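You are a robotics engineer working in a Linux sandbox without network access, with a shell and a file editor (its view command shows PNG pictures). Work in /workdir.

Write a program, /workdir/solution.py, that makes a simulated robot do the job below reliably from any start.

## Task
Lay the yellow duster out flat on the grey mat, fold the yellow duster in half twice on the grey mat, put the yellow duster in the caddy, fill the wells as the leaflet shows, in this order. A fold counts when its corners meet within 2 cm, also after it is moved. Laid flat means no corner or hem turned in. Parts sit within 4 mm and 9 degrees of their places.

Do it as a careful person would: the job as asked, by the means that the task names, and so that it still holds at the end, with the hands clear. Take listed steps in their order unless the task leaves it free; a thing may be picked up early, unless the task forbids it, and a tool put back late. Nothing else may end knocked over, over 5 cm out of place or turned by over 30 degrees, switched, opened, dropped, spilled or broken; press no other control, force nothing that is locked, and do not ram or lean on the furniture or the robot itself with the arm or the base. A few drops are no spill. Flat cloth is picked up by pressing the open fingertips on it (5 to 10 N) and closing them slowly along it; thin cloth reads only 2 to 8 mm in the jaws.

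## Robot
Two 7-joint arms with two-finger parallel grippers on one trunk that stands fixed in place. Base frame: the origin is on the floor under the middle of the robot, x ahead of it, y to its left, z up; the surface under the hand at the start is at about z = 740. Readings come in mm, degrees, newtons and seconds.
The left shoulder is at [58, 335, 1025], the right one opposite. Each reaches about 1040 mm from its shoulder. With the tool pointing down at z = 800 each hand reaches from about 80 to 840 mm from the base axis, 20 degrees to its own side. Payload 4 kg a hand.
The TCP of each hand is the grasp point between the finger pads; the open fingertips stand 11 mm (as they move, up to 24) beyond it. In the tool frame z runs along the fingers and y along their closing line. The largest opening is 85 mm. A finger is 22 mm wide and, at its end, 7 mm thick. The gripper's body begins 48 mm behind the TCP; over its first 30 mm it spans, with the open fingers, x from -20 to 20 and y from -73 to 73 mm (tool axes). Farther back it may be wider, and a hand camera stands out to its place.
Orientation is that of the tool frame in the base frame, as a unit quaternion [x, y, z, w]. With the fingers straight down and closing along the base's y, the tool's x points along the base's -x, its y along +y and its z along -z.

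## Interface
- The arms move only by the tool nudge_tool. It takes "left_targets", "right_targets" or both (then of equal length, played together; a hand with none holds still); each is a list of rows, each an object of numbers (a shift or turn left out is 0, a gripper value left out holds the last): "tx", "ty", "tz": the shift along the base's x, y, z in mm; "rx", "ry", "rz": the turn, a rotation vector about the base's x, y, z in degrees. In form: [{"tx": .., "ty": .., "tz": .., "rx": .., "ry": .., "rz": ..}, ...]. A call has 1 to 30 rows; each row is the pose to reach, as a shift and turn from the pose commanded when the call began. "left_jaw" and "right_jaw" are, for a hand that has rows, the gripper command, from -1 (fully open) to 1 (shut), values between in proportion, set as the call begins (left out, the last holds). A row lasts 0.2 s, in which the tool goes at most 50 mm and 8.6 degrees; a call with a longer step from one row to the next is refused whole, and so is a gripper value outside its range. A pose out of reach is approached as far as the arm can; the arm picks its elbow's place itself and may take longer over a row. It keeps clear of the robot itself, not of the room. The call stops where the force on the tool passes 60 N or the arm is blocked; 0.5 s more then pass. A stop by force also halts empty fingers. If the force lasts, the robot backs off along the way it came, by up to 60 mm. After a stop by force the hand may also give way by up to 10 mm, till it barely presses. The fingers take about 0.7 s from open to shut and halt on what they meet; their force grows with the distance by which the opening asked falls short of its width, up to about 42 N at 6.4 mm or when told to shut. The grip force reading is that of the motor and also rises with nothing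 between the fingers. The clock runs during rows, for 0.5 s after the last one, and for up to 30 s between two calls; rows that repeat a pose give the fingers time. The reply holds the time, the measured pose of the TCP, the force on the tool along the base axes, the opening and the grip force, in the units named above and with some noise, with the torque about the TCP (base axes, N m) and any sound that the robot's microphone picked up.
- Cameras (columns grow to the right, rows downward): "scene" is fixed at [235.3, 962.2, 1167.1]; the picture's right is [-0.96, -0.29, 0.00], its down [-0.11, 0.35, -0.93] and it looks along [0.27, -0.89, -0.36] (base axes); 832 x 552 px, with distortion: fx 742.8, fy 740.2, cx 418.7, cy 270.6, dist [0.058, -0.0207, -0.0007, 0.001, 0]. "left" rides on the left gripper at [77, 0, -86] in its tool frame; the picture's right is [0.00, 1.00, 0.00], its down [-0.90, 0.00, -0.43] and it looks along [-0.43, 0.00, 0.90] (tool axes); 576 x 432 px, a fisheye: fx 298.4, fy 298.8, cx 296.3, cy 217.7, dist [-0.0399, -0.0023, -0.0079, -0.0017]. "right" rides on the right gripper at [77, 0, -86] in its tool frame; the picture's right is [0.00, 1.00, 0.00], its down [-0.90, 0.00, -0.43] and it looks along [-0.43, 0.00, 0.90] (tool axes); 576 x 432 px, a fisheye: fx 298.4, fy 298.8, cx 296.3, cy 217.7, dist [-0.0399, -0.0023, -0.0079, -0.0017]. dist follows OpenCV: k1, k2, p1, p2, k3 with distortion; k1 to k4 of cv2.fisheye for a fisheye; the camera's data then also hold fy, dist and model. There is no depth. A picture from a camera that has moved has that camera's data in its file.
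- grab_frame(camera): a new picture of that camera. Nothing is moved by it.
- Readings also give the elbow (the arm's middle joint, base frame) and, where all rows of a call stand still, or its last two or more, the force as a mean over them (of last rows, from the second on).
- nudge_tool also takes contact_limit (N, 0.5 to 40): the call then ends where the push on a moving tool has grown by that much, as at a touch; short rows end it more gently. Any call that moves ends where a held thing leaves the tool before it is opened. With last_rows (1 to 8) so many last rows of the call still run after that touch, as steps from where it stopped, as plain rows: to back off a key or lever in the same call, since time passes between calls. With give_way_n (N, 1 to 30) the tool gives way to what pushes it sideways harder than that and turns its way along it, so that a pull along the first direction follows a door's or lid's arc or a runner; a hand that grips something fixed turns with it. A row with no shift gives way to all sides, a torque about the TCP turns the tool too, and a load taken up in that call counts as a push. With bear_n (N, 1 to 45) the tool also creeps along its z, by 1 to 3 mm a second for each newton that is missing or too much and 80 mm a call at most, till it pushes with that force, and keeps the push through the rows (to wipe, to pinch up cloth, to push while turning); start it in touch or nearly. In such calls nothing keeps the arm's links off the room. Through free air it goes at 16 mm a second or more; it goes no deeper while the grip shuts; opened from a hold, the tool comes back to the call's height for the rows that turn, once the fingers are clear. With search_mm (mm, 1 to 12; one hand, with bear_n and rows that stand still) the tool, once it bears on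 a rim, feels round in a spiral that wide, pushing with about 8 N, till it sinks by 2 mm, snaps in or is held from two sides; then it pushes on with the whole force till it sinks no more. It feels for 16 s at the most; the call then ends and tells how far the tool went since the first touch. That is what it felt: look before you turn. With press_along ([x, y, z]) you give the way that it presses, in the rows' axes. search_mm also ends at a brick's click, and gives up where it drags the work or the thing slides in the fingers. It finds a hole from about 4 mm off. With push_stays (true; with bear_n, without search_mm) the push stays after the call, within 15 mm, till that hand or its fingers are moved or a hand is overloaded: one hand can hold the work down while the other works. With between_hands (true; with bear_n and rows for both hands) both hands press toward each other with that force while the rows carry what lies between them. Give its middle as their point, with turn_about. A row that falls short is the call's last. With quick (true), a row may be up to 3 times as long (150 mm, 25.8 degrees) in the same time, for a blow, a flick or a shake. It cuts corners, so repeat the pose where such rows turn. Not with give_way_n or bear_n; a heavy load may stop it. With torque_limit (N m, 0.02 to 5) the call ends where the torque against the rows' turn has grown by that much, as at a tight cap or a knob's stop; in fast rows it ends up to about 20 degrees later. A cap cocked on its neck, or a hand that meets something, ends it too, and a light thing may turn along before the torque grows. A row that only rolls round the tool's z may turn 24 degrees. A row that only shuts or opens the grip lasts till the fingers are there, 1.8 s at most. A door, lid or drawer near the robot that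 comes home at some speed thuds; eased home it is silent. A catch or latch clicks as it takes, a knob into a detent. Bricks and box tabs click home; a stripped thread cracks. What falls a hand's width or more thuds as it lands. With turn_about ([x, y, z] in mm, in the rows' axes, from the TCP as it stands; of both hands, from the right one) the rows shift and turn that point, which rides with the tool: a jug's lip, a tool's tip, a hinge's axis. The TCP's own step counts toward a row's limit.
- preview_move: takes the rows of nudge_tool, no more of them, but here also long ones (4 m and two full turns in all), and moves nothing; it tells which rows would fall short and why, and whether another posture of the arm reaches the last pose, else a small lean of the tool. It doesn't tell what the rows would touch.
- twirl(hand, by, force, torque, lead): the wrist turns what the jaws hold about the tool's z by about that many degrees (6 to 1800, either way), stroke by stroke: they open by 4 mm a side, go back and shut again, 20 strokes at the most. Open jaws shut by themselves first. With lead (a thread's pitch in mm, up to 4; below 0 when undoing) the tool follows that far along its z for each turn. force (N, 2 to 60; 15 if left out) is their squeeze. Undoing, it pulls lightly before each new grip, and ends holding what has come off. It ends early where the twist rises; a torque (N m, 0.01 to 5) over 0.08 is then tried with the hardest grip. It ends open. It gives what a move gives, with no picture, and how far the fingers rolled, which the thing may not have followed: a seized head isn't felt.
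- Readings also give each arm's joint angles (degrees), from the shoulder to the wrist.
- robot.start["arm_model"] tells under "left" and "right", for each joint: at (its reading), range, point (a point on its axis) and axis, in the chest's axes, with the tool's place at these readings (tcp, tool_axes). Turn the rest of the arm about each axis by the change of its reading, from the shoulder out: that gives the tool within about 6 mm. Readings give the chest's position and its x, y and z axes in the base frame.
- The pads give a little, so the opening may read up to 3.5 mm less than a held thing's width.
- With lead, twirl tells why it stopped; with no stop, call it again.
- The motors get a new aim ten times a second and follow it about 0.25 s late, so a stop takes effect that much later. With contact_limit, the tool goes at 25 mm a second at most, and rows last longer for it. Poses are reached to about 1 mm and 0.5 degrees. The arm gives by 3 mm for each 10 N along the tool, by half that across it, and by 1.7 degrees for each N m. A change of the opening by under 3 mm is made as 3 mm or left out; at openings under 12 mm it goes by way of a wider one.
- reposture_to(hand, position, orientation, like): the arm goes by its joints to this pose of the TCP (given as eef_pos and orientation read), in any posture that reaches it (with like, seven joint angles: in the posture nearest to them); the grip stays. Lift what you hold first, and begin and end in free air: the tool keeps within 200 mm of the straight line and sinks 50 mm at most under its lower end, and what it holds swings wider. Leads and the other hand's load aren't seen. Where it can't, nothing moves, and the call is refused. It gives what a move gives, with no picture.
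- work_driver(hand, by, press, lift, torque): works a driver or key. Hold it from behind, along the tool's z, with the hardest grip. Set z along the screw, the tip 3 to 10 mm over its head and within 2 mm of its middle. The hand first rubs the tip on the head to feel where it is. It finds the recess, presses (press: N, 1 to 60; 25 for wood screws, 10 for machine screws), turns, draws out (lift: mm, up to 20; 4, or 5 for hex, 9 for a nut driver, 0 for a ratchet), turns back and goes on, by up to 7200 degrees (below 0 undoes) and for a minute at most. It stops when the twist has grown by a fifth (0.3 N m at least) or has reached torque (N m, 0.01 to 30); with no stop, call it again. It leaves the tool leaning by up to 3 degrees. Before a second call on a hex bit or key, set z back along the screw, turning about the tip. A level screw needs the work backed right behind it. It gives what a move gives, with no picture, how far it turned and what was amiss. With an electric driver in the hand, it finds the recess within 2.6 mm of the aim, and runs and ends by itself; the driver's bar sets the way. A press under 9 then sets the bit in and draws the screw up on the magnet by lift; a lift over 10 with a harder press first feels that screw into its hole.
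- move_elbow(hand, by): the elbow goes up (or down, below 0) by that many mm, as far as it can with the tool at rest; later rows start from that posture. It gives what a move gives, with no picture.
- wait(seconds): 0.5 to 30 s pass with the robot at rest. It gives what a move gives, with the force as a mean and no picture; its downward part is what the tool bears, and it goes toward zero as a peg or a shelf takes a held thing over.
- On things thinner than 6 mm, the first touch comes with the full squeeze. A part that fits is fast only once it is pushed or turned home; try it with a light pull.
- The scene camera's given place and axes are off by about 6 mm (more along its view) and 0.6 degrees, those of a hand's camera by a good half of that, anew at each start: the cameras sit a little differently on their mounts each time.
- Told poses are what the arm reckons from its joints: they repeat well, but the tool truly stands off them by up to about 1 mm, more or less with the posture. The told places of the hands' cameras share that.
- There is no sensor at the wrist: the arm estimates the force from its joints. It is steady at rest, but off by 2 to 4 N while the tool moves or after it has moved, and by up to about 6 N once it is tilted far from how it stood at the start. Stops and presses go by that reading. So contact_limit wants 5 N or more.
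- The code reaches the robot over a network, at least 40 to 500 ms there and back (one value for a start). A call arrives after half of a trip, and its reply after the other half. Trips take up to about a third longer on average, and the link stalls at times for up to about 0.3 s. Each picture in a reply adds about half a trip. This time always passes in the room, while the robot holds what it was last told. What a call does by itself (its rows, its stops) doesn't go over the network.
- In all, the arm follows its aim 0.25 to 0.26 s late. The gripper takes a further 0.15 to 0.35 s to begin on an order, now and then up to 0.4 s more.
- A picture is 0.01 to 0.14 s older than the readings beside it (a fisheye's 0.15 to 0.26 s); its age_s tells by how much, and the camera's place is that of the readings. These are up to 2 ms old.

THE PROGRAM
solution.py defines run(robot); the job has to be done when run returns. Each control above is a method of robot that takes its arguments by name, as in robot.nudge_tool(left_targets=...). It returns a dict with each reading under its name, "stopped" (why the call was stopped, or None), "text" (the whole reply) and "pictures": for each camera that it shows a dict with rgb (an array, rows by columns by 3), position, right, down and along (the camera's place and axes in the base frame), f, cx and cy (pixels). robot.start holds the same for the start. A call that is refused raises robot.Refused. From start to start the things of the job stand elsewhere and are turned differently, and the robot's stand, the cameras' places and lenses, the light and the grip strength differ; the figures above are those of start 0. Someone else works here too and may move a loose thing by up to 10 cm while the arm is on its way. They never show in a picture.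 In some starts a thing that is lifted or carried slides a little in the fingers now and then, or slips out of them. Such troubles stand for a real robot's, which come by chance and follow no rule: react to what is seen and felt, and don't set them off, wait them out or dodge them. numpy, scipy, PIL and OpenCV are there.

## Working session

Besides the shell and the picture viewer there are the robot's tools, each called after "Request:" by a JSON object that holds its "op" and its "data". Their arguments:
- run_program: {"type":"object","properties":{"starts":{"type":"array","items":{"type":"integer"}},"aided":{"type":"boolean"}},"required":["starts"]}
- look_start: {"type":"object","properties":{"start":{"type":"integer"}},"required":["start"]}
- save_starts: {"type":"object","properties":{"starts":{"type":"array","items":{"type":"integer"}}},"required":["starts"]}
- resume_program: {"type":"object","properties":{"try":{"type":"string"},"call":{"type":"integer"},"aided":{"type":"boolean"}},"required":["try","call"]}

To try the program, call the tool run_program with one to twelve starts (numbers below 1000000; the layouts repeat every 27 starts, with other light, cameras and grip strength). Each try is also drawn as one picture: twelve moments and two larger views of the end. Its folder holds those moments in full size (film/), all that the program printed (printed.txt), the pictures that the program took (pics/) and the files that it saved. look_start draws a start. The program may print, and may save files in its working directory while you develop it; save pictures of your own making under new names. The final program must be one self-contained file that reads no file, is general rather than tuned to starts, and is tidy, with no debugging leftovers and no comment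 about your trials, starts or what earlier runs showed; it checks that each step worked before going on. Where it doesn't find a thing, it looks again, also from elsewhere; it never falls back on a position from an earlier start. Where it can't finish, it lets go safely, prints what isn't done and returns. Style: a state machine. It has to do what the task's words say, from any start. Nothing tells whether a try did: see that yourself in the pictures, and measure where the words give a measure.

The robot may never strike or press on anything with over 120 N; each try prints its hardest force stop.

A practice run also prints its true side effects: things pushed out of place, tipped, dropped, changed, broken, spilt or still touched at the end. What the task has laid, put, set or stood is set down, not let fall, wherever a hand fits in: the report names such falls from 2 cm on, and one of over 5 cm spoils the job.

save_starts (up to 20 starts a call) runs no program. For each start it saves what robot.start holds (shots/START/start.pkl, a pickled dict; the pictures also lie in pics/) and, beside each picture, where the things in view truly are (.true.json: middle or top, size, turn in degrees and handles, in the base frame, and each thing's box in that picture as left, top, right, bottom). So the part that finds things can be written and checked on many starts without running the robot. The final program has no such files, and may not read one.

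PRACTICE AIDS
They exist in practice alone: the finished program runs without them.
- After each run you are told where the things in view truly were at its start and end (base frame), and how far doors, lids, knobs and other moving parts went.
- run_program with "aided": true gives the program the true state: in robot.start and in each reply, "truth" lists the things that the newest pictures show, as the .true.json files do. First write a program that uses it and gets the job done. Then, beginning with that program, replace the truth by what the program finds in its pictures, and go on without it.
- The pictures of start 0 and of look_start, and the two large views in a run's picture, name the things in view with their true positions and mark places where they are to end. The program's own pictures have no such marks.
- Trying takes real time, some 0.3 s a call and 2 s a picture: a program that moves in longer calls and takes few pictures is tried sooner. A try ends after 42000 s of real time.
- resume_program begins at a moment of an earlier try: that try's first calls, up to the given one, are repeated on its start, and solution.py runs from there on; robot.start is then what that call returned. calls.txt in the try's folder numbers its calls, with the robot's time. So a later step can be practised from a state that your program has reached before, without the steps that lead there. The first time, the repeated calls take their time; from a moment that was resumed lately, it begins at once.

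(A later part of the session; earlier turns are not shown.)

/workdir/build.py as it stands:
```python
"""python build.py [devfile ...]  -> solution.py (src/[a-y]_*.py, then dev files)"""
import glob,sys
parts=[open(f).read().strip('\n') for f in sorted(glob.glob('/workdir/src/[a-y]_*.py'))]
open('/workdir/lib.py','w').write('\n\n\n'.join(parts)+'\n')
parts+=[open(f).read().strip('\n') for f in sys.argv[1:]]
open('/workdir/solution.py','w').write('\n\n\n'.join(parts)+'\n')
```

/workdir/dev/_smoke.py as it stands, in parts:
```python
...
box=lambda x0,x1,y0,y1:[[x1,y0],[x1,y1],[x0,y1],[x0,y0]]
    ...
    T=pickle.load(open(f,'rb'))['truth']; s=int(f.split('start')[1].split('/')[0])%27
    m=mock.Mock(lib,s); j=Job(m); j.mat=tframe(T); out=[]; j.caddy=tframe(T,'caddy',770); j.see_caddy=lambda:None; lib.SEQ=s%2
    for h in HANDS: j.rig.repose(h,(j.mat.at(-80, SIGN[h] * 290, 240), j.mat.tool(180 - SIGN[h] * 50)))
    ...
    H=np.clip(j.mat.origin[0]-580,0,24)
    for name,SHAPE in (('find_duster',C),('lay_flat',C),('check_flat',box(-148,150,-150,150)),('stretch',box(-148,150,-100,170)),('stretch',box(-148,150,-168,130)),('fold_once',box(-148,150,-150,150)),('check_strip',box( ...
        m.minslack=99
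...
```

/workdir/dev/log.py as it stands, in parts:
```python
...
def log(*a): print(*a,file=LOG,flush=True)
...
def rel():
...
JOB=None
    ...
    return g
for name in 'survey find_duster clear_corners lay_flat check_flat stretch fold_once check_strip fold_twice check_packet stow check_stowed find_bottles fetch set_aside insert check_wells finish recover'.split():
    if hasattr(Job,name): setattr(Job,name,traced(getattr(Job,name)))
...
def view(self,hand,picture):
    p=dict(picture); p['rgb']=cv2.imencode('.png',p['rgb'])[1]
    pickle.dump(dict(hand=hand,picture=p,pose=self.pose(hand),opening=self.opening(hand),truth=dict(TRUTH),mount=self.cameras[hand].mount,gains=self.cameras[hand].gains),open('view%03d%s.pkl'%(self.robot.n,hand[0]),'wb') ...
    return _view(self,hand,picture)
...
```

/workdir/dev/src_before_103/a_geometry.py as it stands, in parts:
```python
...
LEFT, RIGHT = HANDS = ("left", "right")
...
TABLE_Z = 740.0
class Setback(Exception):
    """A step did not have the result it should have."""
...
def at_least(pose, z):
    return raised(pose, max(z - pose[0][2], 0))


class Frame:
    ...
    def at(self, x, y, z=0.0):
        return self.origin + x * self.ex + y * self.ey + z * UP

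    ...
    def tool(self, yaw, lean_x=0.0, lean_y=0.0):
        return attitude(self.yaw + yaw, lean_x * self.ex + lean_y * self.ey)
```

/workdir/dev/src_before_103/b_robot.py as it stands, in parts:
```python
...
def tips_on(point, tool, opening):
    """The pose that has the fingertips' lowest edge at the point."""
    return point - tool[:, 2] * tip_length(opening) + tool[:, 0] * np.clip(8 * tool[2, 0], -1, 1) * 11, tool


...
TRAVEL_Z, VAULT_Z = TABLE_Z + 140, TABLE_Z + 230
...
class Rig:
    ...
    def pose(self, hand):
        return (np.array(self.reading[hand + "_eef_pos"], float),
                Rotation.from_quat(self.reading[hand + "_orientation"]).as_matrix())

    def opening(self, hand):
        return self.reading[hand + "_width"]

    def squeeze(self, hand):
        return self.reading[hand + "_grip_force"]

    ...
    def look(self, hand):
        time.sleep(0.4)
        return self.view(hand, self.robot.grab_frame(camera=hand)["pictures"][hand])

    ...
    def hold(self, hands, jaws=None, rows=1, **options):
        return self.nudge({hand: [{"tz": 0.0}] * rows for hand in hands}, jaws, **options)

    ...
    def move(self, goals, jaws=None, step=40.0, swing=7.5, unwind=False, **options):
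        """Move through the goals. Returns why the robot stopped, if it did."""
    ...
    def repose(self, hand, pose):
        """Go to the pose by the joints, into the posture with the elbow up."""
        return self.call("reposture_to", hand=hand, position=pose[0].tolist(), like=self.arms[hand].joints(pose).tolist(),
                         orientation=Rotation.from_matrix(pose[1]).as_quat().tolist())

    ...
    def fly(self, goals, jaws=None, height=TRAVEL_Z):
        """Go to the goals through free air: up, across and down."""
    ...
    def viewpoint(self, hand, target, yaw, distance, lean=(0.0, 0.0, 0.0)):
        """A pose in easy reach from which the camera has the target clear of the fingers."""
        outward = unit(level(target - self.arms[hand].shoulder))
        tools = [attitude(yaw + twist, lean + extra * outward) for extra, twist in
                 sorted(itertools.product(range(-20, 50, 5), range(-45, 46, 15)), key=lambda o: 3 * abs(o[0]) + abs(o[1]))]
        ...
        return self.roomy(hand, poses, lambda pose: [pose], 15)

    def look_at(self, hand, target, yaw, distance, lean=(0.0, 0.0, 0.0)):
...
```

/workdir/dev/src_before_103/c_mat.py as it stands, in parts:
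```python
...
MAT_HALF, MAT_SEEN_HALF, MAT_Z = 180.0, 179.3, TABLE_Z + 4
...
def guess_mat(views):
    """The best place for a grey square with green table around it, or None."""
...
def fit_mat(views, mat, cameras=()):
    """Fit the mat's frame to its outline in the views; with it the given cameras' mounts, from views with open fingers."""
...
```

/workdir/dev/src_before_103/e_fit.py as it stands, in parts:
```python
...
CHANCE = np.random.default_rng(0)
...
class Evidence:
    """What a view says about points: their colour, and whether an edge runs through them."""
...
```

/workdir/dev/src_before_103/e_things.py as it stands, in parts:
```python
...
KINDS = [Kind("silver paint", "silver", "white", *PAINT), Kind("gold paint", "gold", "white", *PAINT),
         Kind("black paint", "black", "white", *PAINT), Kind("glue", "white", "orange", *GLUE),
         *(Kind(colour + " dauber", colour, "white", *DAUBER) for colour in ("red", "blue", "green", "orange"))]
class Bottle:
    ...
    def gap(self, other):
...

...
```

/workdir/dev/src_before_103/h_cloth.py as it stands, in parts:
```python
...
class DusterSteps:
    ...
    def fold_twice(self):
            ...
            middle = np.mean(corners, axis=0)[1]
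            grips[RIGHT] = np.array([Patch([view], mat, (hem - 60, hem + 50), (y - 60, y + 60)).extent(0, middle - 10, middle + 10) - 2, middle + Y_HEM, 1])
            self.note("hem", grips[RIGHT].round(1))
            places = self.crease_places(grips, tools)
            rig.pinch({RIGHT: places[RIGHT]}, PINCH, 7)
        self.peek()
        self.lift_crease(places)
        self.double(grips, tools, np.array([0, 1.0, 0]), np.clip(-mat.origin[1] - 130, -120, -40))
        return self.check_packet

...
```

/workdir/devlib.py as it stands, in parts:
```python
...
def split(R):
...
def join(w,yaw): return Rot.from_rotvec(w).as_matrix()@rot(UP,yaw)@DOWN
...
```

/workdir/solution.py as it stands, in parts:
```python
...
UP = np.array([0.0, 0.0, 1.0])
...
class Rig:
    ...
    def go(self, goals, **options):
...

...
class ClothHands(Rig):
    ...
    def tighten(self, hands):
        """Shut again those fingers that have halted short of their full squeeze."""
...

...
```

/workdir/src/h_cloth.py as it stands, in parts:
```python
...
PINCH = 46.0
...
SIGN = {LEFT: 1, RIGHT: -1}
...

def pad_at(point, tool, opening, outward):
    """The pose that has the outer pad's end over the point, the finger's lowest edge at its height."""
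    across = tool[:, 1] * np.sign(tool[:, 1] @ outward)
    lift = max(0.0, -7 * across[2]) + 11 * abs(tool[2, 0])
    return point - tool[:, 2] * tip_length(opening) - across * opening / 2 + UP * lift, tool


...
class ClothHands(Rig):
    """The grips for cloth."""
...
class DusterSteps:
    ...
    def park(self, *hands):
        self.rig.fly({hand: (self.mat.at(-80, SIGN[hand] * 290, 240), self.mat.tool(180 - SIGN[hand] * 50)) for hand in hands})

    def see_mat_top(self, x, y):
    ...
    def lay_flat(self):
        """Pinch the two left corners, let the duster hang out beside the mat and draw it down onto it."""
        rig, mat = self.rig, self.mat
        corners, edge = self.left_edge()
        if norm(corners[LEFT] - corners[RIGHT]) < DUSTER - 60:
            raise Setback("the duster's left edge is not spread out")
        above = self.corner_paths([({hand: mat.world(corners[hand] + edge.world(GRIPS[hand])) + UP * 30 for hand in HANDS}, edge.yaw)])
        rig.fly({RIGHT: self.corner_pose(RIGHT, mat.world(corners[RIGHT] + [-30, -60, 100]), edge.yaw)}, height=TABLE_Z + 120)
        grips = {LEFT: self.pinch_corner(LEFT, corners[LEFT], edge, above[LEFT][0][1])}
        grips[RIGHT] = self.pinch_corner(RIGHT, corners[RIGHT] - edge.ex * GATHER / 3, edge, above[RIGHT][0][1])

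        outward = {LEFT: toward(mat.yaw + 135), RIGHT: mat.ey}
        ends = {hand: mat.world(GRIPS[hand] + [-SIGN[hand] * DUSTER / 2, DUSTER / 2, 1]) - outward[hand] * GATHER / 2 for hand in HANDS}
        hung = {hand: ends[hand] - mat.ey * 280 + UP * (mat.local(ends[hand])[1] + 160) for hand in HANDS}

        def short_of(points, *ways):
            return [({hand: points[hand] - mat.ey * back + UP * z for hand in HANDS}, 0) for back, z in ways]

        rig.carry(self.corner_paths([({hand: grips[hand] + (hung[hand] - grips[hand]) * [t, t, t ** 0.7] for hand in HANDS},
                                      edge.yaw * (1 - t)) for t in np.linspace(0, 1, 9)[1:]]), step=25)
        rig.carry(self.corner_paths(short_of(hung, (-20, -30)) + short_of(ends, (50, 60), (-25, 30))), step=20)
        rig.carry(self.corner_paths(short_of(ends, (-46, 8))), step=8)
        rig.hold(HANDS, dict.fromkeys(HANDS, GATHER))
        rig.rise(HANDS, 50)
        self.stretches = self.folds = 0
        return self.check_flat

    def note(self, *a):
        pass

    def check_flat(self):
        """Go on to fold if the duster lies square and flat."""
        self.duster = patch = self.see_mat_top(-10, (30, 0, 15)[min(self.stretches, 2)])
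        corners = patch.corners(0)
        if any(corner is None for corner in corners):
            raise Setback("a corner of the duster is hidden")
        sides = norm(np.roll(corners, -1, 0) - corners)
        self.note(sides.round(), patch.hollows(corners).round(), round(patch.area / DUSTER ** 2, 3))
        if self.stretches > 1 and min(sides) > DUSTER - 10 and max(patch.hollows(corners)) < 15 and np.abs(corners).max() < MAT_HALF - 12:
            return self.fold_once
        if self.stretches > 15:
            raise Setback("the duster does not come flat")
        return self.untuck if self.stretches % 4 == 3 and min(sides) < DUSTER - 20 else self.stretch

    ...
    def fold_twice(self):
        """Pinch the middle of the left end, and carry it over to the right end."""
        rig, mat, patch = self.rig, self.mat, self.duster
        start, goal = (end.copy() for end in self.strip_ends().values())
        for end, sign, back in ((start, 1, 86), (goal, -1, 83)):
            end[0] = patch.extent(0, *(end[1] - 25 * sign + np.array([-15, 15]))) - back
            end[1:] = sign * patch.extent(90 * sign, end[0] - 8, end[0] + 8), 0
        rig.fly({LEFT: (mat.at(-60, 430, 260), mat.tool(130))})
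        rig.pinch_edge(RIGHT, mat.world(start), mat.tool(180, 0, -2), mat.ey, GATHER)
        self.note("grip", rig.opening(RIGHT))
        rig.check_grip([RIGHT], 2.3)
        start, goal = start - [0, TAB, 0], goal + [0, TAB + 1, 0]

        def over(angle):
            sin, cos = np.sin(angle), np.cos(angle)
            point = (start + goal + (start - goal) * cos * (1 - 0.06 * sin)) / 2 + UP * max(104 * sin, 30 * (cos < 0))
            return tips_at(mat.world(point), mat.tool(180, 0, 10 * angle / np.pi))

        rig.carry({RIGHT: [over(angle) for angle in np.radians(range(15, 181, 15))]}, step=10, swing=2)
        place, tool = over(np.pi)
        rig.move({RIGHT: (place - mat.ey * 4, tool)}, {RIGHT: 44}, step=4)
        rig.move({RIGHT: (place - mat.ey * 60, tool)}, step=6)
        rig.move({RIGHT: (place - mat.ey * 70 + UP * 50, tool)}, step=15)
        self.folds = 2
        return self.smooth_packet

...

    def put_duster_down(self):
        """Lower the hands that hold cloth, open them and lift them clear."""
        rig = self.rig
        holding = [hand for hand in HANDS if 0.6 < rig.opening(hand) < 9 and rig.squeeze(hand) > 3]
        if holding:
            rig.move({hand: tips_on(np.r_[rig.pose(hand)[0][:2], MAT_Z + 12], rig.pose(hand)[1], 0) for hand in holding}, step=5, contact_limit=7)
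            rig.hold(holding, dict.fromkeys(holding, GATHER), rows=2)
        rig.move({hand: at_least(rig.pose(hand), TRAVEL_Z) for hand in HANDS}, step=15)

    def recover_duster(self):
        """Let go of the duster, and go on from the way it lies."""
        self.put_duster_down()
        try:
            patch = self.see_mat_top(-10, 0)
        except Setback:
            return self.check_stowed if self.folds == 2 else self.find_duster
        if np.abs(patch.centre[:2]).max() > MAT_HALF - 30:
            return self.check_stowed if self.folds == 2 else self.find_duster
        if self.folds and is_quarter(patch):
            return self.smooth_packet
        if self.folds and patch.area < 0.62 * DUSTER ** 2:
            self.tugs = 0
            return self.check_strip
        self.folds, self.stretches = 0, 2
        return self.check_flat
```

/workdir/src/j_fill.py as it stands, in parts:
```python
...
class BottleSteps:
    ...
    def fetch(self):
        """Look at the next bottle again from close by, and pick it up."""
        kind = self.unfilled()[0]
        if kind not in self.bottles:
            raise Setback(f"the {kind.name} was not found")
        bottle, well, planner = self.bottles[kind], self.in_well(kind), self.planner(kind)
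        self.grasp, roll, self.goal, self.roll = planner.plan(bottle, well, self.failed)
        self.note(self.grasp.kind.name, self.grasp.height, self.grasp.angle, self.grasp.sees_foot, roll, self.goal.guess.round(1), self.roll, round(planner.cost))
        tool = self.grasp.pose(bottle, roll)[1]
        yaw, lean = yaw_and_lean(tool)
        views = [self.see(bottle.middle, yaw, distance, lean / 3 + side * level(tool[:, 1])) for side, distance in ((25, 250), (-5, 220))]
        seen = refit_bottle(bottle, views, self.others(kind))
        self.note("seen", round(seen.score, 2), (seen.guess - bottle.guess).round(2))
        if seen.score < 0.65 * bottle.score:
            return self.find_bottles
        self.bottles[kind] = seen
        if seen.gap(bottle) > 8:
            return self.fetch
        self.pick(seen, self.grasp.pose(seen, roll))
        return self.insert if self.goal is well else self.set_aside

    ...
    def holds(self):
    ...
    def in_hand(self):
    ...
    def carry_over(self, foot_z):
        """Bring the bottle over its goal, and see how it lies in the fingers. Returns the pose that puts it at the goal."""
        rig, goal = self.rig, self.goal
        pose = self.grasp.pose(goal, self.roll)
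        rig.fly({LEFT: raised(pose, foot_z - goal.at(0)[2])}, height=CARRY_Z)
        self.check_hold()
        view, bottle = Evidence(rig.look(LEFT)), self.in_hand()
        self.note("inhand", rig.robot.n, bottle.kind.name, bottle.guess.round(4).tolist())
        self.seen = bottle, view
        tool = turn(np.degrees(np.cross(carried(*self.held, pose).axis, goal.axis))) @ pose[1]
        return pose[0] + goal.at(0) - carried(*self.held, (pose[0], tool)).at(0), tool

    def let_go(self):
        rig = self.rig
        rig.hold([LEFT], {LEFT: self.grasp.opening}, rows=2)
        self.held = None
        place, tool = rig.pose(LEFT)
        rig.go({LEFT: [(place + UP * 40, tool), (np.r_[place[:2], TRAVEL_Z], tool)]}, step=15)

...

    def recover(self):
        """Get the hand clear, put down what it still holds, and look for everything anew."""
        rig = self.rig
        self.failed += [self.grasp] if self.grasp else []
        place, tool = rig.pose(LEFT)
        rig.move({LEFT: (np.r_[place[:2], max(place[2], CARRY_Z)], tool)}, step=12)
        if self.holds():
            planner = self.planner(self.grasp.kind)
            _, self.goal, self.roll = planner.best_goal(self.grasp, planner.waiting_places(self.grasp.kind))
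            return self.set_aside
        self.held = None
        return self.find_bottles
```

```bash
cd /workdir && cat src/e_fit.py src/e_things.py src/f_caddy.py src/g_bottles.py; cat dev/starts.py; sed -n '/def stow/,/def check_stowed/p' dev/src_before_103/h_cloth.py; cat dev/bot.py; cat lk.sh sh.sh p.sh bl.sh
```

```text
# ---------------------------------------------------------------- fitting models to views

CHANCE = np.random.default_rng(0)


def ramp(value, low, high):
    return np.clip((value - low) / (high - low), 0, 1)


def hue_likeness(tint, typical, spread):
    """How much a tint is the typical one, which light may have made paler."""
    hue = np.degrees(np.arctan2(tint[..., 1], tint[..., 0]))
    return np.exp(-(wrap(hue - heading(typical)) / spread) ** 4) * ramp(norm(tint), 0.2, 0.38)


def grey_likeness(tint, typical, spread):
    return np.exp(-(norm(tint - np.float32(typical)) / spread) ** 2)


COLOURS = {
    "red": lambda tint, light: hue_likeness(tint, (0.76, 0.05), 22),
    "blue": lambda tint, light: hue_likeness(tint, (-0.32, 0.48), 25),
    "green": lambda tint, light: hue_likeness(tint, (-0.50, -0.34), 16),
    "orange": lambda tint, light: hue_likeness(tint, (0.44, -0.44), 18),
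    "gold": lambda tint, light: hue_likeness(tint, (0.14, -0.50), 15),
    "wood": lambda tint, light: grey_likeness(tint, (0.13, -0.18), 0.14),
    "table": lambda tint, light: grey_likeness(tint, TABLE_TINT, 0.15),
    "black": lambda tint, light: grey_likeness(tint, (-0.02, 0.07), 0.2) * ramp(light, -0.05, -0.35),
    "silver": lambda tint, light: grey_likeness(tint, (-0.03, 0.09), 0.09) * ramp(light, -0.35, -0.05) * ramp(light, 0.9, 0.35),
    "white": lambda tint, light: grey_likeness(tint, (0.0, 0.02), 0.13) * ramp(light, -0.2, 0.2),
}


class Evidence:
    """What a view says about points: their colour, and whether an edge runs through them."""

    def __init__(self, view):
        self.view, self.place, self.maps = view, view.placed()[0], {}
        table = is_table(view.tint) & view.clear
        brightness = np.median(view.rgb[table if table.sum() > 2000 else view.clear, 1]) + 8
        self.light = np.log((cv2.blur(view.rgb.mean(2), (3, 3)) + 8) / brightness)
        self.image = np.dstack([cv2.GaussianBlur(view.rgb, (0, 0), 0.7) / brightness, view.clear]).astype(np.float32)

    def colour(self, name, points):
        """The likeness to the colour, and whether the points are in clear sight."""
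        if name not in self.maps:
            self.maps[name] = np.dstack([COLOURS[name](self.view.tint, self.light), self.view.clear]).astype(np.float32)
        values = self.view.sample(points, self.maps[name])[0]
        return values[..., 0], values[..., 1] > 0.99

    def edge(self, points, ways, width):
        """The contrast across lines through the points, from 0 to 1, and whether they are in clear sight."""
        across = unit(np.cross(ways, points - self.place)) * (width + norm(points - self.place)[..., None] / 400)
        first, second = (self.view.sample(points + sign * across, self.image)[0] for sign in (1, -1))
        contrast = norm(first[..., :3] - second[..., :3])
        return contrast / (contrast + 0.3), np.minimum(first[..., 3], second[..., 3]) > 0.99


def pooled(findings):
    """The mean of values over their points in clear sight, in all views; lower where few are."""
    values, clear = (np.concatenate(part, axis=-1) for part in zip(*findings))
    return (values * clear).sum(-1) / (clear.sum(-1) + 0.1 * clear.shape[-1])


def climb(score, guesses, spread, settle=lambda guesses: guesses, scales=(4, 3, 2, 1.5, 1, 0.7, 0.5, 0.3), tries=40):
    """Improve each guess by random steps that shrink. Returns the best one and its score.

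    The score takes rows of guesses and the width, in mm, over which edges are to be felt.
    """
    for scale in scales:
        steps = CHANCE.normal(size=(len(guesses), tries, len(spread))) * spread * scale
        steps *= CHANCE.uniform(0.2, 1, (len(guesses), tries, 1)) * (np.arange(tries) > 0)[:, None]
        trials = settle((guesses[:, None] + steps).reshape(-1, len(spread)))
        scores = score(trials, scale / 2).reshape(len(guesses), tries)
        order = np.argsort(-scores.max(1))[:max(2 * len(guesses) // 3, 1)]
        guesses = trials.reshape(len(guesses), tries, -1)[order, scores.argmax(1)[order]]
    return guesses[0], scores.max()


def distinct(guesses, scores, count, spread):
    """The best guesses that differ from each other by the spread."""
    chosen = []
    while len(chosen) < count and scores.max() > -1:
        chosen.append(guesses[scores.argmax()])
        scores = np.where(norm((guesses - chosen[-1]) / spread) < 1, -1, scores)
    return np.array(chosen)
# ---------------------------------------------------------------- the bottles

@dataclass(frozen=True)
class Kind:
    """A bottle's colours, its radius, and the heights of its shoulder, its neck, its cap's rim and its top."""
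    name: str
    colour: str
    cap: str
    radius: float
    shoulder: float
    neck: float
    rim: float
    height: float


PAINT, GLUE, DAUBER = (15.0, 56, 62, 74, 74), (17.0, 56, 62, 74, 92), (11.0, 46, 46, 56, 60)
CAP_RADIUS, MIDDLE = 9.8, 28.0

# In the order of the leaflet's steps and wells.
KINDS = [Kind("silver paint", "silver", "white", *PAINT), Kind("gold paint", "gold", "white", *PAINT),
         Kind("black paint", "black", "white", *PAINT), Kind("glue", "white", "orange", *GLUE),
         *(Kind(colour + " dauber", colour, "white", *DAUBER) for colour in ("red", "blue", "green", "orange"))]


class Bottle:
    """A bottle at a place. Its guess is the point MIDDLE above its foot, then its axis from foot to cap."""

    def __init__(self, kind, guess, score=1.0):
        self.kind, self.guess, self.score = kind, np.array(guess, float), score
        self.middle, self.axis = self.guess[:3], self.guess[3:]

    @classmethod
    def standing(cls, kind, foot):
        return cls(kind, np.r_[foot + UP * MIDDLE, UP])

    def at(self, height):
        return self.middle + np.multiply.outer(np.subtract(height, MIDDLE), self.axis)

    def gap(self, other):
        return norm(self.at([0, 60]) - other.at([0, 60])).max()

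    def balls(self):
        """Middles and radii of balls that fill it."""
        kind = self.kind
        heights = np.r_[np.linspace(0.6 * kind.radius, kind.neck - 0.6 * kind.radius, 8), kind.rim - 6, kind.height - 5]
        return np.c_[self.at(heights), [kind.radius] * 8 + [CAP_RADIUS, 6]]
# ---------------------------------------------------------------- seeing the caddy and the leaflet

CADDY_Z, CADDY_DEPTH = TABLE_Z + 30, 24.0
CADDY_HALF, BAY_X, BAY_HALF = (155.0, 103.0), -49.0, (100.0, 97.0)
WELL_ROWS, WELL_PITCH, WELL_PLAY = (127.8, 76.0), 47.75, 2.0
LEAFLET_HALF, LEAFLET_SLOPE = 210.0, np.array([193.0, 0.0, 265.0])


def line(start, end, step):
    """Points along a line, and its direction at each."""
    start, end = np.array(start, float), np.array(end, float)
    count = int(norm(end - start) / step) + 1
    return np.c_[start + (end - start) * ((np.arange(count) + 0.5) / count)[:, None], np.tile(unit(end - start), (count, 1))]


def rectangle(x, half, step, z=0.0):
    corners = [[x + half[0] * i, half[1] * j, z] for i, j in ((1, 1), (-1, 1), (-1, -1), (1, -1))]
    return np.concatenate([line(corners[k - 1], corners[k], step) for k in range(4)])


def well_place(kind):
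    """The middle of the well's mouth in the caddy's frame. The wells are filled from the left, back row first."""
    row, column = divmod(KINDS.index(kind), 4)
    return np.array([WELL_ROWS[row], (1.5 - column) * WELL_PITCH, 0.0])


def fit_frame(views, z, lines, patches, guesses):
    """Fit a level frame at the height z, given guesses of its x, y and yaw. Returns it with its score.

    In that frame there are edges along the lines, and each patch of points has, or has not, a colour.
    """
    def score(guesses, width):
        cos, sin = np.cos(np.radians(guesses[:, 2:])), np.sin(np.radians(guesses[:, 2:]))

        def turned(v):
            return np.stack(np.broadcast_arrays(cos * v[:, 0] - sin * v[:, 1], sin * v[:, 0] + cos * v[:, 1], v[:, 2]), -1)

        origins = np.c_[guesses[:, :2], np.full(len(guesses), z)][:, None]
        total = pooled([view.edge(origins + turned(lines[:, :3]), turned(lines[:, 3:]), width) for view in views])
        for points, colour, wanted in patches:
            findings = [view.colour(colour, origins + turned(points)) for view in views]
            total = total * np.sqrt(pooled([(value if wanted else 1 - value, clear) for value, clear in findings]))
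        return total

    spread = np.array([1, 1, 0.4])
    best, value = climb(score, distinct(guesses, score(guesses, 5), 12, 15 * spread), spread, scales=(10, 7, 5, 3, 2, 1, 0.6, 0.3))
    return Frame([*best[:2], z], best[2]), value


def guesses_round(frame, reach, swing, count):
    return np.r_[frame.origin[:2], frame.yaw] + CHANCE.uniform(-1, 1, (count, 3)) * [reach, reach, swing]


def fit_caddy(views, guesses, empty=KINDS):
    """The frame at the middle of the caddy's top, with x toward the wells."""
    ways = np.array([toward(angle) for angle in range(18, 360, 36)])
    rims = [np.c_[well_place(kind) + ways * (kind.radius + WELL_PLAY), np.cross(UP, ways)] for kind in empty]
    lines = np.concatenate([rectangle(0, CADDY_HALF, 20), rectangle(BAY_X, BAY_HALF, 30), *rims])
    plate = np.array([[x, y * WELL_PITCH, 0] for x in (58, 100, 147) for y in range(-2, 3)])
    around = rectangle(0, np.add(CADDY_HALF, 15), 60, TABLE_Z - CADDY_Z)[:, :3]
    return fit_frame(views, CADDY_Z, lines, [(plate, "wood", True), (around, "wood", False)], guesses)


def leaflet_edges(step):
    right, left = np.outer([-1, 1], [0, LEAFLET_HALF, 0])
    return np.concatenate([line(right, left, step), line(left, left + LEAFLET_SLOPE, step), line(right, right + LEAFLET_SLOPE, step)])


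def fit_leaflet(views, guesses):
    """The frame at the middle of the leaflet's lower edge, with x the way that it leans."""
    foot = line([0, -LEAFLET_HALF, 0], [0, LEAFLET_HALF, 0], 25)[:, :3]
    face = np.concatenate([foot + LEAFLET_SLOPE * share for share in (0.03, 0.2)])
    around = np.concatenate([foot - [10, 0, 0], [[x, y * (LEAFLET_HALF + 12), 0] for x in (-10, 0, 10) for y in (-1, 1)]])
    return fit_frame(views, TABLE_Z, leaflet_edges(20), [(face, "table", False), (around, "table", True)], guesses)
# ---------------------------------------------------------------- seeing the bottles

BOARD_Z = TABLE_Z + 6
BOTTLE_SPREAD = np.array([1, 1, 0.6, 0.04, 0.04, 0.04])


def bottle_score(kind, views, guesses, width):
    """How well the views show such a bottle at each guess.

    Its marks have a height, a radius and an arc: 0 at the outline's side, 1 facing the camera, -1 facing away.
    """
    outline = [(h, kind.radius, 0) for h in np.linspace(3, kind.shoulder - 3, 6)]
    outline += [(h, CAP_RADIUS, 0) for h in (kind.neck + 4, kind.rim - 2)]
    outline += [(h, r, arc) for h, r, arcs in ((0, kind.radius, (0.3, 0.6, 0.9)), (kind.rim, CAP_RADIUS, (-0.4, -0.8)),
                                               (kind.neck, CAP_RADIUS, (0.5, 0.85)), (kind.shoulder, kind.radius, (-0.25,))) for arc in arcs]
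    body = list(itertools.product((5, 14, 24, kind.shoulder - 6), [kind.radius], (0.45, 0.8)))
    cap = [(kind.rim - 2, 5, 0), (kind.rim - 2, 6, 0.7)]
    heights, radii, arcs = np.repeat(outline + body + cap, 2, 0).T
    sides = np.resize([1, -1], len(arcs))
    first_body, first_cap = 2 * len(outline), 2 * len(outline + body)
    middles, axes = guesses[:, None, :3], guesses[:, None, 3:]
    spine = middles + axes * (heights - MIDDLE)[:, None]
    edges, bodies, caps = [], [], []
    for view in views:
        across = np.cross(axes, view.place - middles)
        grazing = np.arcsin(np.minimum(radii / np.maximum(norm(across), 1), 0.9))
        from_below = ((view.place - spine) * axes).sum(-1) < 0
        facing = np.sign(arcs) * np.where(from_below & np.isin(heights, (0, kind.rim)), -1, 1)
        angles = (grazing + np.abs(arcs) * (facing * np.pi / 2 - grazing))[..., None]
        across, front = unit(across) * sides[:, None], np.cross(unit(across), axes)
        points = spine + radii[:, None] * (np.cos(angles) * across + np.sin(angles) * front)
        ways = np.where(arcs[:, None] == 0, axes, np.cos(angles) * front - np.sin(angles) * across)
        edges.append(view.edge(points[:, :first_body], ways[:, :first_body], width))
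        bodies.append(view.colour(kind.colour, points[:, first_body:first_cap]))
        caps.append(view.colour(kind.cap, points[:, first_cap:]))
    return pooled(edges) * np.sqrt(pooled(bodies) * (0.1 + 0.9 * pooled(caps)))


def at_rest(kind, guesses):
    """The guesses, changed so that they stand, lean or lie on the table or on something flat on it."""
    tilt = np.degrees(np.arccos(unit(guesses[:, 3:])[:, 2]))
    tilt = np.radians(np.where(tilt < 20, 0, np.where(tilt > 85, 90, tilt)))
    axes = unit(level(guesses[:, 3:])) * np.sin(tilt)[:, None] + UP * np.cos(tilt)[:, None]
    above = MIDDLE * np.cos(tilt) + kind.radius * np.sin(tilt)
    return np.c_[guesses[:, :2], np.clip(guesses[:, 2], TABLE_Z + above, BOARD_Z + above), axes]


def fit_bottle(kind, views, seeds, others=()):
    """The best bottle of the kind with its middle near one of the seeds, and not inside the others."""
    balls = np.concatenate([other.balls() for other in others] + [np.zeros((1, 4))])

    def score(guesses, width):
        free = (norm(guesses[:, None, :3] - balls[:, :3]) > balls[:, 3] + kind.radius - 6).all(1)
        leaning = np.abs(guesses[:, 5] - 0.5) < 0.49
        return bottle_score(kind, views, guesses, width) * free * (1 - 0.06 * leaning)

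    rise = ramp(seeds[:, 2:], TABLE_Z + kind.radius + 4, TABLE_Z + MIDDLE + 4) ** 2
    guesses = at_rest(kind, np.c_[seeds, unit(level(CHANCE.normal(size=seeds.shape))) * np.sqrt(1 - rise ** 2) + UP * rise])
    guesses = distinct(guesses, score(guesses, 2.5), 20, 10 * BOTTLE_SPREAD)
    return Bottle(kind, *climb(score, guesses, BOTTLE_SPREAD, lambda guesses: at_rest(kind, guesses), (5, 4, 4, 3, 2, 2, 1, 1, 0.5, 0.3)))


def refit_bottle(bottle, views, others=(), reach=8):
    """Search again round a bottle."""
    seeds = bottle.middle + CHANCE.normal(size=(1500, 3)) * [reach, reach, 4]
    return fit_bottle(bottle.kind, views, seeds, others)


def find_bottle(kind, views, frame, xs, ys, others=()):
    """Search a part of the table for the bottle, most of all where its colour is."""
    places = np.stack([grid(frame, np.arange(*xs, 5.0), np.arange(*ys, 5.0), TABLE_Z + z - frame.origin[2]) for z in (13, 21, 29, 35)], 2)
    likeness = pooled([view.colour(kind.colour, places[..., None, :]) for view in views])
    weights = np.maximum(cv2.blur(likeness, (3, 3)) - 0.7 * cv2.blur(likeness, (13, 13)), 0).ravel() ** 3 + 1e-9
    seeds = CHANCE.choice(places.reshape(-1, 3), 3000, p=weights / weights.sum())
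    first = fit_bottle(kind, views, seeds + CHANCE.normal(size=seeds.shape) * 2, others)
    return max(first, refit_bottle(first, views, others), key=lambda bottle: bottle.score)


def fit_held(bottle, view, tool):
    """The bottle as the hand's camera sees it; it may have slid or turned between the pads."""
    def settle(guesses):
        return np.c_[guesses[:, :3], unit(guesses[:, 3:] - np.outer(guesses[:, 3:] @ tool[:, 1], tool[:, 1]))]

    def score(guesses, width):
        return bottle_score(bottle.kind, [view], guesses, width) * ramp(np.abs((guesses[:, :3] - bottle.middle) @ tool[:, 1]), 4, 1.5)

    return Bottle(bottle.kind, *climb(score, np.tile(bottle.guess, (8, 1)), BOTTLE_SPREAD * 0.7, settle, (4, 4, 3, 2, 2, 1, 1, 0.5, 0.3), 80))
STARTS=list(range(387,399))
START=int(os.getcwd().split('start')[-1]) if 'start' in os.getcwd() else 0
K={s:k for k,s in enumerate(STARTS)}.get(START,0)
    def stow(self):
        """Take the duster by its fold, with one finger under it, and draw it into the caddy's bay."""
        rig, mat = self.rig, self.mat
        self.park(RIGHT)
        self.see_caddy()
        bay, (x, y, _) = Frame(self.caddy.at(BAY_X, 0, -CADDY_DEPTH), self.caddy.yaw), self.duster.centre
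        rig.fly({LEFT: rig.viewpoint(LEFT, mat.at(x, y + 75), 180, 220)}, {LEFT: 50})
        fold = mat.at(x, Patch([rig.look(LEFT)], mat, (-300, 300), (-300, 300), 12).extent(90, x - 15, x + 15))

        def reach(way, z, opening):
            return {LEFT: pad_at(fold - mat.ey * way + UP * z, mat.tool(180, 0, -45), opening, mat.ey)}

        def path(*steps):
            return {LEFT: [tips_at(bay.at(0, y, z), bay.tool(180, 0, -lean)) for y, z, lean in steps]}

        rig.fly(reach(-15, 50, 50))
        rig.go(reach(-15, 1, 50), step=12)
        rig.go(reach(4, 1, 50), step=4)
        for opening in (42, 34, 26, 18, 10, 0):
            rig.move(reach(4, 1 + (50 - opening) / 12, opening), {LEFT: opening}, step=2)
        rig.tighten([LEFT])
        self.peek()
        rig.carry({LEFT: tips_at(fold + UP * 45, mat.tool(180, 0, -45))}, step=10)
        self.peek()
        rig.carry(path((-120, 48, 45), (-20, 48, 35)), step=12)
        self.peek()
        rig.carry(path((50, 35, 20), (72, 14, 10)), step=10)
        self.peek()
        rig.move(path((72, 20, 10)), {LEFT: 20}, step=4)
        rig.move(path((78, 45, 10), (84, 120, 0)), step=12)
        return self.check_stowed

    def check_stowed(self):
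Job.find_duster=lambda self: self.find_bottles
#!/bin/bash
grep -v "^[0-9]* nudge\|^/workdir" runs/$1*/log.txt | sed 's/look \(left\|right\)//; s/ open.*//' | awk '{k=$0; sub(/^[0-9]+ /,"",k); if(k!=p)print; p=k}' | cut -c1-160
#!/bin/bash
# sh.sh RUNDIR first count [cols] : montage of saved views
python - "$@" <<'P'
import sys
from sv import *
d=glob.glob('runs/'+sys.argv[1]+'*')[0]; fs=sorted(glob.glob(d+'/view*.pkl')); a=int(sys.argv[2]); n=int(sys.argv[3])
fs=fs[a:a+n] if a>=0 or a+n<0 else fs[a:]
show([loadv(f).raw for f in fs],int(sys.argv[4]) if len(sys.argv)>4 else 4,float(sys.argv[5]) if len(sys.argv)>5 else 0.7,[f[-8:-4] for f in fs])
P
#!/bin/bash
rm -f v/a.png; python - "$@" < dev/_p.py
#!/bin/bash
# bl.sh RUN START : bottle trace
sed -n '/^## find_bottles/,$p' runs/$1_start$2/log.txt | grep -E '^(#>|!!|##)|look left [a-z]|stopped|force|block' | grep -v '^## \(fetch\|insert\|check_wells\|set_aside\) [0-9]* *$' | sed 's/  */ /g' | cut -c1-${3:-220}
```

```bash
cd /workdir && cat > src/y_job.py <<'E'
# ---------------------------------------------------------------- the state machine

MOST_STATES, MOST_SETBACKS = 200, 14


class Job(DusterSteps, BottleSteps):
    """Each state is a method that returns the next one, or raises a Setback."""

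    def __init__(self, robot):
        self.rig = ClothHands(robot)
        self.survey_views = [self.rig.view(hand, robot.start["pictures"][hand]) for hand in HANDS]
        self.mat = self.duster = self.caddy = self.leaflet = None
        self.flat = self.stowed = False
        self.stretches = self.folds = self.tugs = 0
        self.held = self.grasp = self.goal = self.roll = None
        self.bottles, self.filled, self.failed = {}, [], []

    def balance(self, views):
        for camera in self.rig.cameras.values():
            camera.balance([view for view in views if view.camera is camera])

    def survey(self):
        """Find the mat, and calibrate both hands' cameras on it."""
        rig, views = self.rig, self.survey_views
        self.balance(views)
        mat = guess_mat(views)
        if mat is None:
            return self.look_around
        rig.repose(LEFT, rig.viewpoint(LEFT, mat.at(0, 330), 130, 330))
        rig.repose(RIGHT, rig.viewpoint(RIGHT, mat.origin, 150, 380))
        views = views + [rig.look(RIGHT), rig.look_at(RIGHT, mat.at(0, -30), 310, 350)]
        rig.fly({RIGHT: parking(mat, RIGHT)})
        views += [rig.look_at(LEFT, mat.origin, yaw, distance) for yaw, distance in ((230, 380), (60, 340))]
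        self.balance(views)
        self.mat = fit_mat(views, mat, list(rig.cameras.values()))
        self.park(LEFT)
        return self.find_duster

    def look_around(self):
        """Look at the table from other places, each hand on its own side."""
        for hand in HANDS:
            spot = np.array([CHANCE.uniform(400, 650), SIGN[hand] * CHANCE.uniform(150, 300), TABLE_Z])
            self.rig.repose(hand, self.rig.viewpoint(hand, spot, 180 - SIGN[hand] * 70, 450))
            self.survey_views.append(self.rig.look(hand))
        if guess_mat(self.survey_views) is None:
            raise Setback("the mat was not found")
        return self.survey

    def recovery(self):
        return self.recover_bottle if self.stowed else self.recover_duster if self.mat else self.look_around

    def finish(self):
        """Put down whatever is still held, take the hands clear, and tell what is not done."""
        try:
            if self.mat:
                self.put_down()
                self.park(*HANDS)
        except Setback as setback:
            print(f"finish: {setback}")
        steps = {"lay the duster flat": self.flat, "fold it once": self.folds > 0, "fold it twice": self.folds > 1,
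                 "put it in the caddy": self.stowed, **{f"put the {kind.name} in its well": kind in self.filled for kind in KINDS}}
        undone = [step for step, done in steps.items() if not done]
        print("Not done: " + "; ".join(undone) if undone else "All done.")

    def run(self):
        state, setbacks = self.survey, 0
        for _ in range(MOST_STATES):
            try:
                state = state()
            except Setback as setback:
                print(f"{state.__name__}: {setback}")
                state, setbacks = self.recovery(), setbacks + 1
            if state is None or setbacks > MOST_SETBACKS:
                break
        self.finish()


def run(robot):
    Job(robot).run()
E
python - <<'E'
import re
p='src/h_cloth.py'; s=open(p).read()
s=s.replace('''def pad_at(point''','''def parking(mat, hand):
    return mat.at(-80, SIGN[hand] * 290, 240), mat.tool(180 - SIGN[hand] * 50)


def pad_at(point''',1)
s=s.replace('''        self.rig.fly({hand: (self.mat.at(-80, SIGN[hand] * 290, 240), self.mat.tool(180 - SIGN[hand] * 50)) for hand in hands})
''','''        self.rig.fly({hand: parking(self.mat, hand) for hand in hands})
''')
s=s.replace('''        self.stretches = self.folds = 0
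        return self.check_flat''','''        self.flat, self.stretches, self.folds = False, 0, 0
        return self.check_flat''')
s=s.replace('''< MAT_HALF - 12:
            return self.fold_once''','''< MAT_HALF - 12:
            self.flat = True
            return self.fold_once''')
a=s.index('    def put_duster_down'); b=s.index('    def recover_duster')
s=s[:a]+'''    def put_down(self):
        """Lower the hands that hold something until it touches, open them and lift them clear."""
        rig = self.rig
        holding = [hand for hand in HANDS if 0.6 < rig.opening(hand) < 9 and rig.squeeze(hand) > 3 or hand == LEFT and self.holds()]
        if holding:
            rig.move({hand: tips_on(np.r_[rig.pose(hand)[0][:2], MAT_Z + 10], rig.pose(hand)[1], 0) for hand in holding}, step=5, contact_limit=7)
            rig.hold(holding, dict.fromkeys(holding, PINCH), rows=2)
        rig.move({hand: at_least(rig.pose(hand), TRAVEL_Z) for hand in HANDS}, step=15)

'''+s[b:]
s=s.replace('self.put_duster_down()','self.put_down()')
open(p,'w').write(s)
p='src/j_fill.py'; s=open(p).read()
s=s.replace('def recover(self)','def recover_bottle(self)')
s=s.replace('''        view, bottle = Evidence(rig.look(LEFT)), self.in_hand()
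        self.note("inhand", rig.robot.n, bottle.kind.name, bottle.guess.round(4).tolist())
        self.seen = bottle, view
''','''        self.peek_held()
''')
s=s.replace('''    def let_go(self):''','''    def peek_held(self):
        pass

    def let_go(self):''')
s=s.replace('''        if seen.score < 0.65 * bottle.score:
''','''        if seen.score < (0.15 if seen.gap(bottle) < 4 else 0.65 * bottle.score):
''')
open(p,'w').write(s)
p='dev/log.py'; s=open(p).read()
s=re.sub(r'Job.peek=.*\n','''Job.patted=lambda self: (self.rig.look(RIGHT), log('## patted',rel()))
def peek_held(self):
    self.rig.look(LEFT); b=self.in_hand(); log('#> inhand',self.rig.robot.n,b.kind.name,b.guess.round(4).tolist())
Job.peek_held=peek_held
''',s)
s=s.replace('check_packet','untuck smooth_packet recover_duster look_around').replace("finish recover'","finish recover_bottle'")
open(p,'w').write(s)
s=open('f3.sh').read().replace('check_packet','smooth_packet'); open('f3.sh','w').write(s)
s=open('dev/_smoke.py').read().replace("check_packet","smooth_packet").replace("('fold_once'","('untuck',box(-148,150,-150,150)),('fold_once'").replace("('check_stowed',C)","('check_stowed',C),('recover_duster',C),('finish',C)"); open('dev/_smoke.py','w').write(s)
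E
cat dev/mock.py; python build.py && python -c "exec(open('dev/_smoke.py').read())" 2>&1 | cut -c1-400 | tail -40
```

```text
"""kinematic stand-in for smoke tests"""
import copy,pickle,numpy as np,time
from scipy.spatial.transform import Rotation as Rot
time.sleep=lambda s:None
class Mock:
    class Refused(Exception): pass
    def __init__(s,lib,n=0):
        s.start=pickle.load(open(f'/workdir/shots/{n}/start.pkl','rb')); s.r={k:copy.deepcopy(v) for k,v in s.start.items() if k!='pictures'}; s.lib=lib; s.arms={h:lib.Arm(s.start,h) for h in ('left','right')}; s.minslack=99; s.r['stopped']=None; s.n=0
    def put(s,h,p,R):
        s.r[h+'_eef_pos']=list(p); s.r[h+'_orientation']=list(Rot.from_matrix(R).as_quat()); s.r[h+'_joint angles']=list(s.arms[h].joints((p,R))); sl=s.arms[h].slack((p,R)); s.worst=(h,np.round(p).tolist(),np.round(s.r[h+"_joint angles"]).tolist()) if sl<s.minslack else s.worst; s.minslack=min(s.minslack,sl)
    def nudge_tool(s,**k):
        s.n+=1
        assert len({len(k[h+'_targets']) for h in ('left','right') if h+'_targets' in k})==1
        for h in ('left','right'):
            if h+'_targets' not in k: assert h+'_jaw' not in k; continue
            p0=np.array(s.r[h+'_eef_pos']); R0=Rot.from_quat(s.r[h+'_orientation']).as_matrix(); last=np.zeros(3); lr=Rot.identity()
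            assert 1<=len(k[h+'_targets'])<=30
            for row in k[h+'_targets']:
                t=np.array([row.get(a,0) for a in ('tx','ty','tz')]); r=Rot.from_rotvec([row.get(a,0) for a in ('rx','ry','rz')],degrees=True)
                assert np.linalg.norm(t-last)<=50.01 and np.degrees((r*lr.inv()).magnitude())<=8.61,(t,last,np.degrees((r*lr.inv()).magnitude()))
                last,lr=t,r; s.put(h,p0+t,r.as_matrix()@R0)
            s.r[h+'_wrist_force']=[0,0,k.get('bear_n',0)]
            if h+'_jaw' in k: s.r[h+'_width']=max(2.0,(1-k[h+'_jaw'])*42.5); s.r[h+'_grip_force']=30
        return dict(s.r)
    def reposture_to(s,hand,position,orientation,like=None): s.put(hand,np.array(position),Rot.from_quat(orientation).as_matrix()); return dict(s.r)
    def preview_move(s,**k): return dict(s.r)
    def grab_frame(s,camera): return {'pictures':s.start['pictures']}
Traceback (most recent call last):
  File "<string>", line 1, in <module>
    exec(open('dev/_smoke.py').read())
    ~~~~^^^^^^^^^^^^^^^^^^^^^^^^^^^^^^
  File "<string>", line 17, in <module>
  File "/workdir/lib.py", line 1427, in check_stowed
    view = self.see_caddy()[-1].view
           ~~~~~~~~~~~~~~~~^^^^
TypeError: 'NoneType' object is not subscriptable
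```

```bash
cd /workdir && sed -i 's/j.see_caddy=lambda:None/j.see_caddy=lambda:[Evidence(j.rig.look(LEFT))]/' dev/_smoke.py && python -c "exec(open('dev/_smoke.py').read())" 2>&1 | cut -c1-300 | tail -40 | sed 's/check_stowed!the duster does not lie folded in the caddy//; s/Not done.*//' | grep -v '^$' | head -40
```

```text
7 fold_twice!the right hand does not hold the duster 
8 fold_twice!the right hand does not hold the duster 
9 fold_twice!the right hand does not hold the duster 
10 fold_twice!the right hand does not hold the duster 
11 fold_twice!the right hand does not hold the duster 
12 fold_twice!the right hand does not hold the duster 
13 fold_twice!the right hand does not hold the duster 
14 fold_twice!the right hand does not hold the duster 
15 fold_twice!the right hand does not hold the duster 
16 check_flat:-2 ('right', [674.0, 124.0, 880.0], [41.0, 70.0, -0.0, 18.0, 10.0, 82.0, -43.0]) fold_twice!the right hand does not hold the duster 
17 fold_twice!the right hand does not hold the duster 
18 fold_twice!the right hand does not hold the duster 
19 fold_twice!the right hand does not hold the duster 
20 fold_twice!the right hand does not hold the duster 
21 check_flat:-1 ('right', [723.0, 25.0, 880.0], [31.0, 69.0, -0.0, 19.0, 5.0, 83.0, -30.0]) fold_twice!the right hand does not hold the duster 
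22 check_flat:-3 ('right', [722.0, 33.0, 880.0], [31.0, 70.0, 0.0, 17.0, 5.0, 84.0, -27.0]) fold_twice!the right hand does not hold the duster 
23 fold_twice!the right hand does not hold the duster 
24 fold_twice!the right hand does not hold the duster 
25 fold_twice!the right hand does not hold the duster 
26 fold_twice!the right hand does not hold the duster 
```

```bash
cd /workdir && sed -i 's/max(2.0,(1-k/max(3.0,(1-k/' dev/mock.py && python -c "exec(open('dev/_smoke.py').read())" 2>&1 | cut -c1-300 | sed 's/check_stowed!the duster does not lie folded in the caddy//; s/Not done.*//' | grep -v '^[0-9]* *$' | head -30
cat > dev/starts.py <<'E'
STARTS=list(range(399,411))
START=int(os.getcwd().split('start')[-1]) if 'start' in os.getcwd() else 0
K={s:k for k,s in enumerate(STARTS)}.get(START,0)
E
cat > dev/x8.py <<'E'
VAR=K%3
log('## var',('S0','S38','S46')[VAR])
STOW_PINCH=(46.,38.,46.)[VAR]
def scoop(self,fold):
    rig,mat=self.rig,self.mat
    def reach(way, z, opening):
        return {LEFT: pad_at(fold - mat.ey * way + UP * z, mat.tool(180, 0, -45), opening, mat.ey)}
    rig.fly(reach(-15, 50, 50))
    rig.go(reach(-15, 1, 50), step=12)
    rig.go(reach(4, 1, 50), step=4)
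    for opening in (42, 34, 26, 18, 10, 0):
        rig.move(reach(4, 1 + (50 - opening) / 12, opening), {LEFT: opening}, step=2)
    rig.tighten([LEFT])
    self.note("grip", rig.opening(LEFT))
    return fold,72
if VAR==0: Job.take_packet=scoop
_carry=ClothHands.carry
def carry(self,paths,**o):
    _carry(self,paths,**o)
    if JOB.folds==2: self.look(LEFT)
ClothHands.carry=carry
E
python build.py dev/log.py dev/starts.py dev/x8.py && python -m pyflakes solution.py 2>/dev/null | head
```

```text
16 check_flat:-2 ('right', [674.0, 124.0, 880.0], [41.0, 70.0, -0.0, 18.0, 10.0, 82.0, -43.0]) 
21 check_flat:-1 ('right', [723.0, 25.0, 880.0], [31.0, 69.0, -0.0, 19.0, 5.0, 83.0, -30.0]) 
22 check_flat:-3 ('right', [722.0, 33.0, 880.0], [31.0, 70.0, 0.0, 17.0, 5.0, 84.0, -27.0]) 
```

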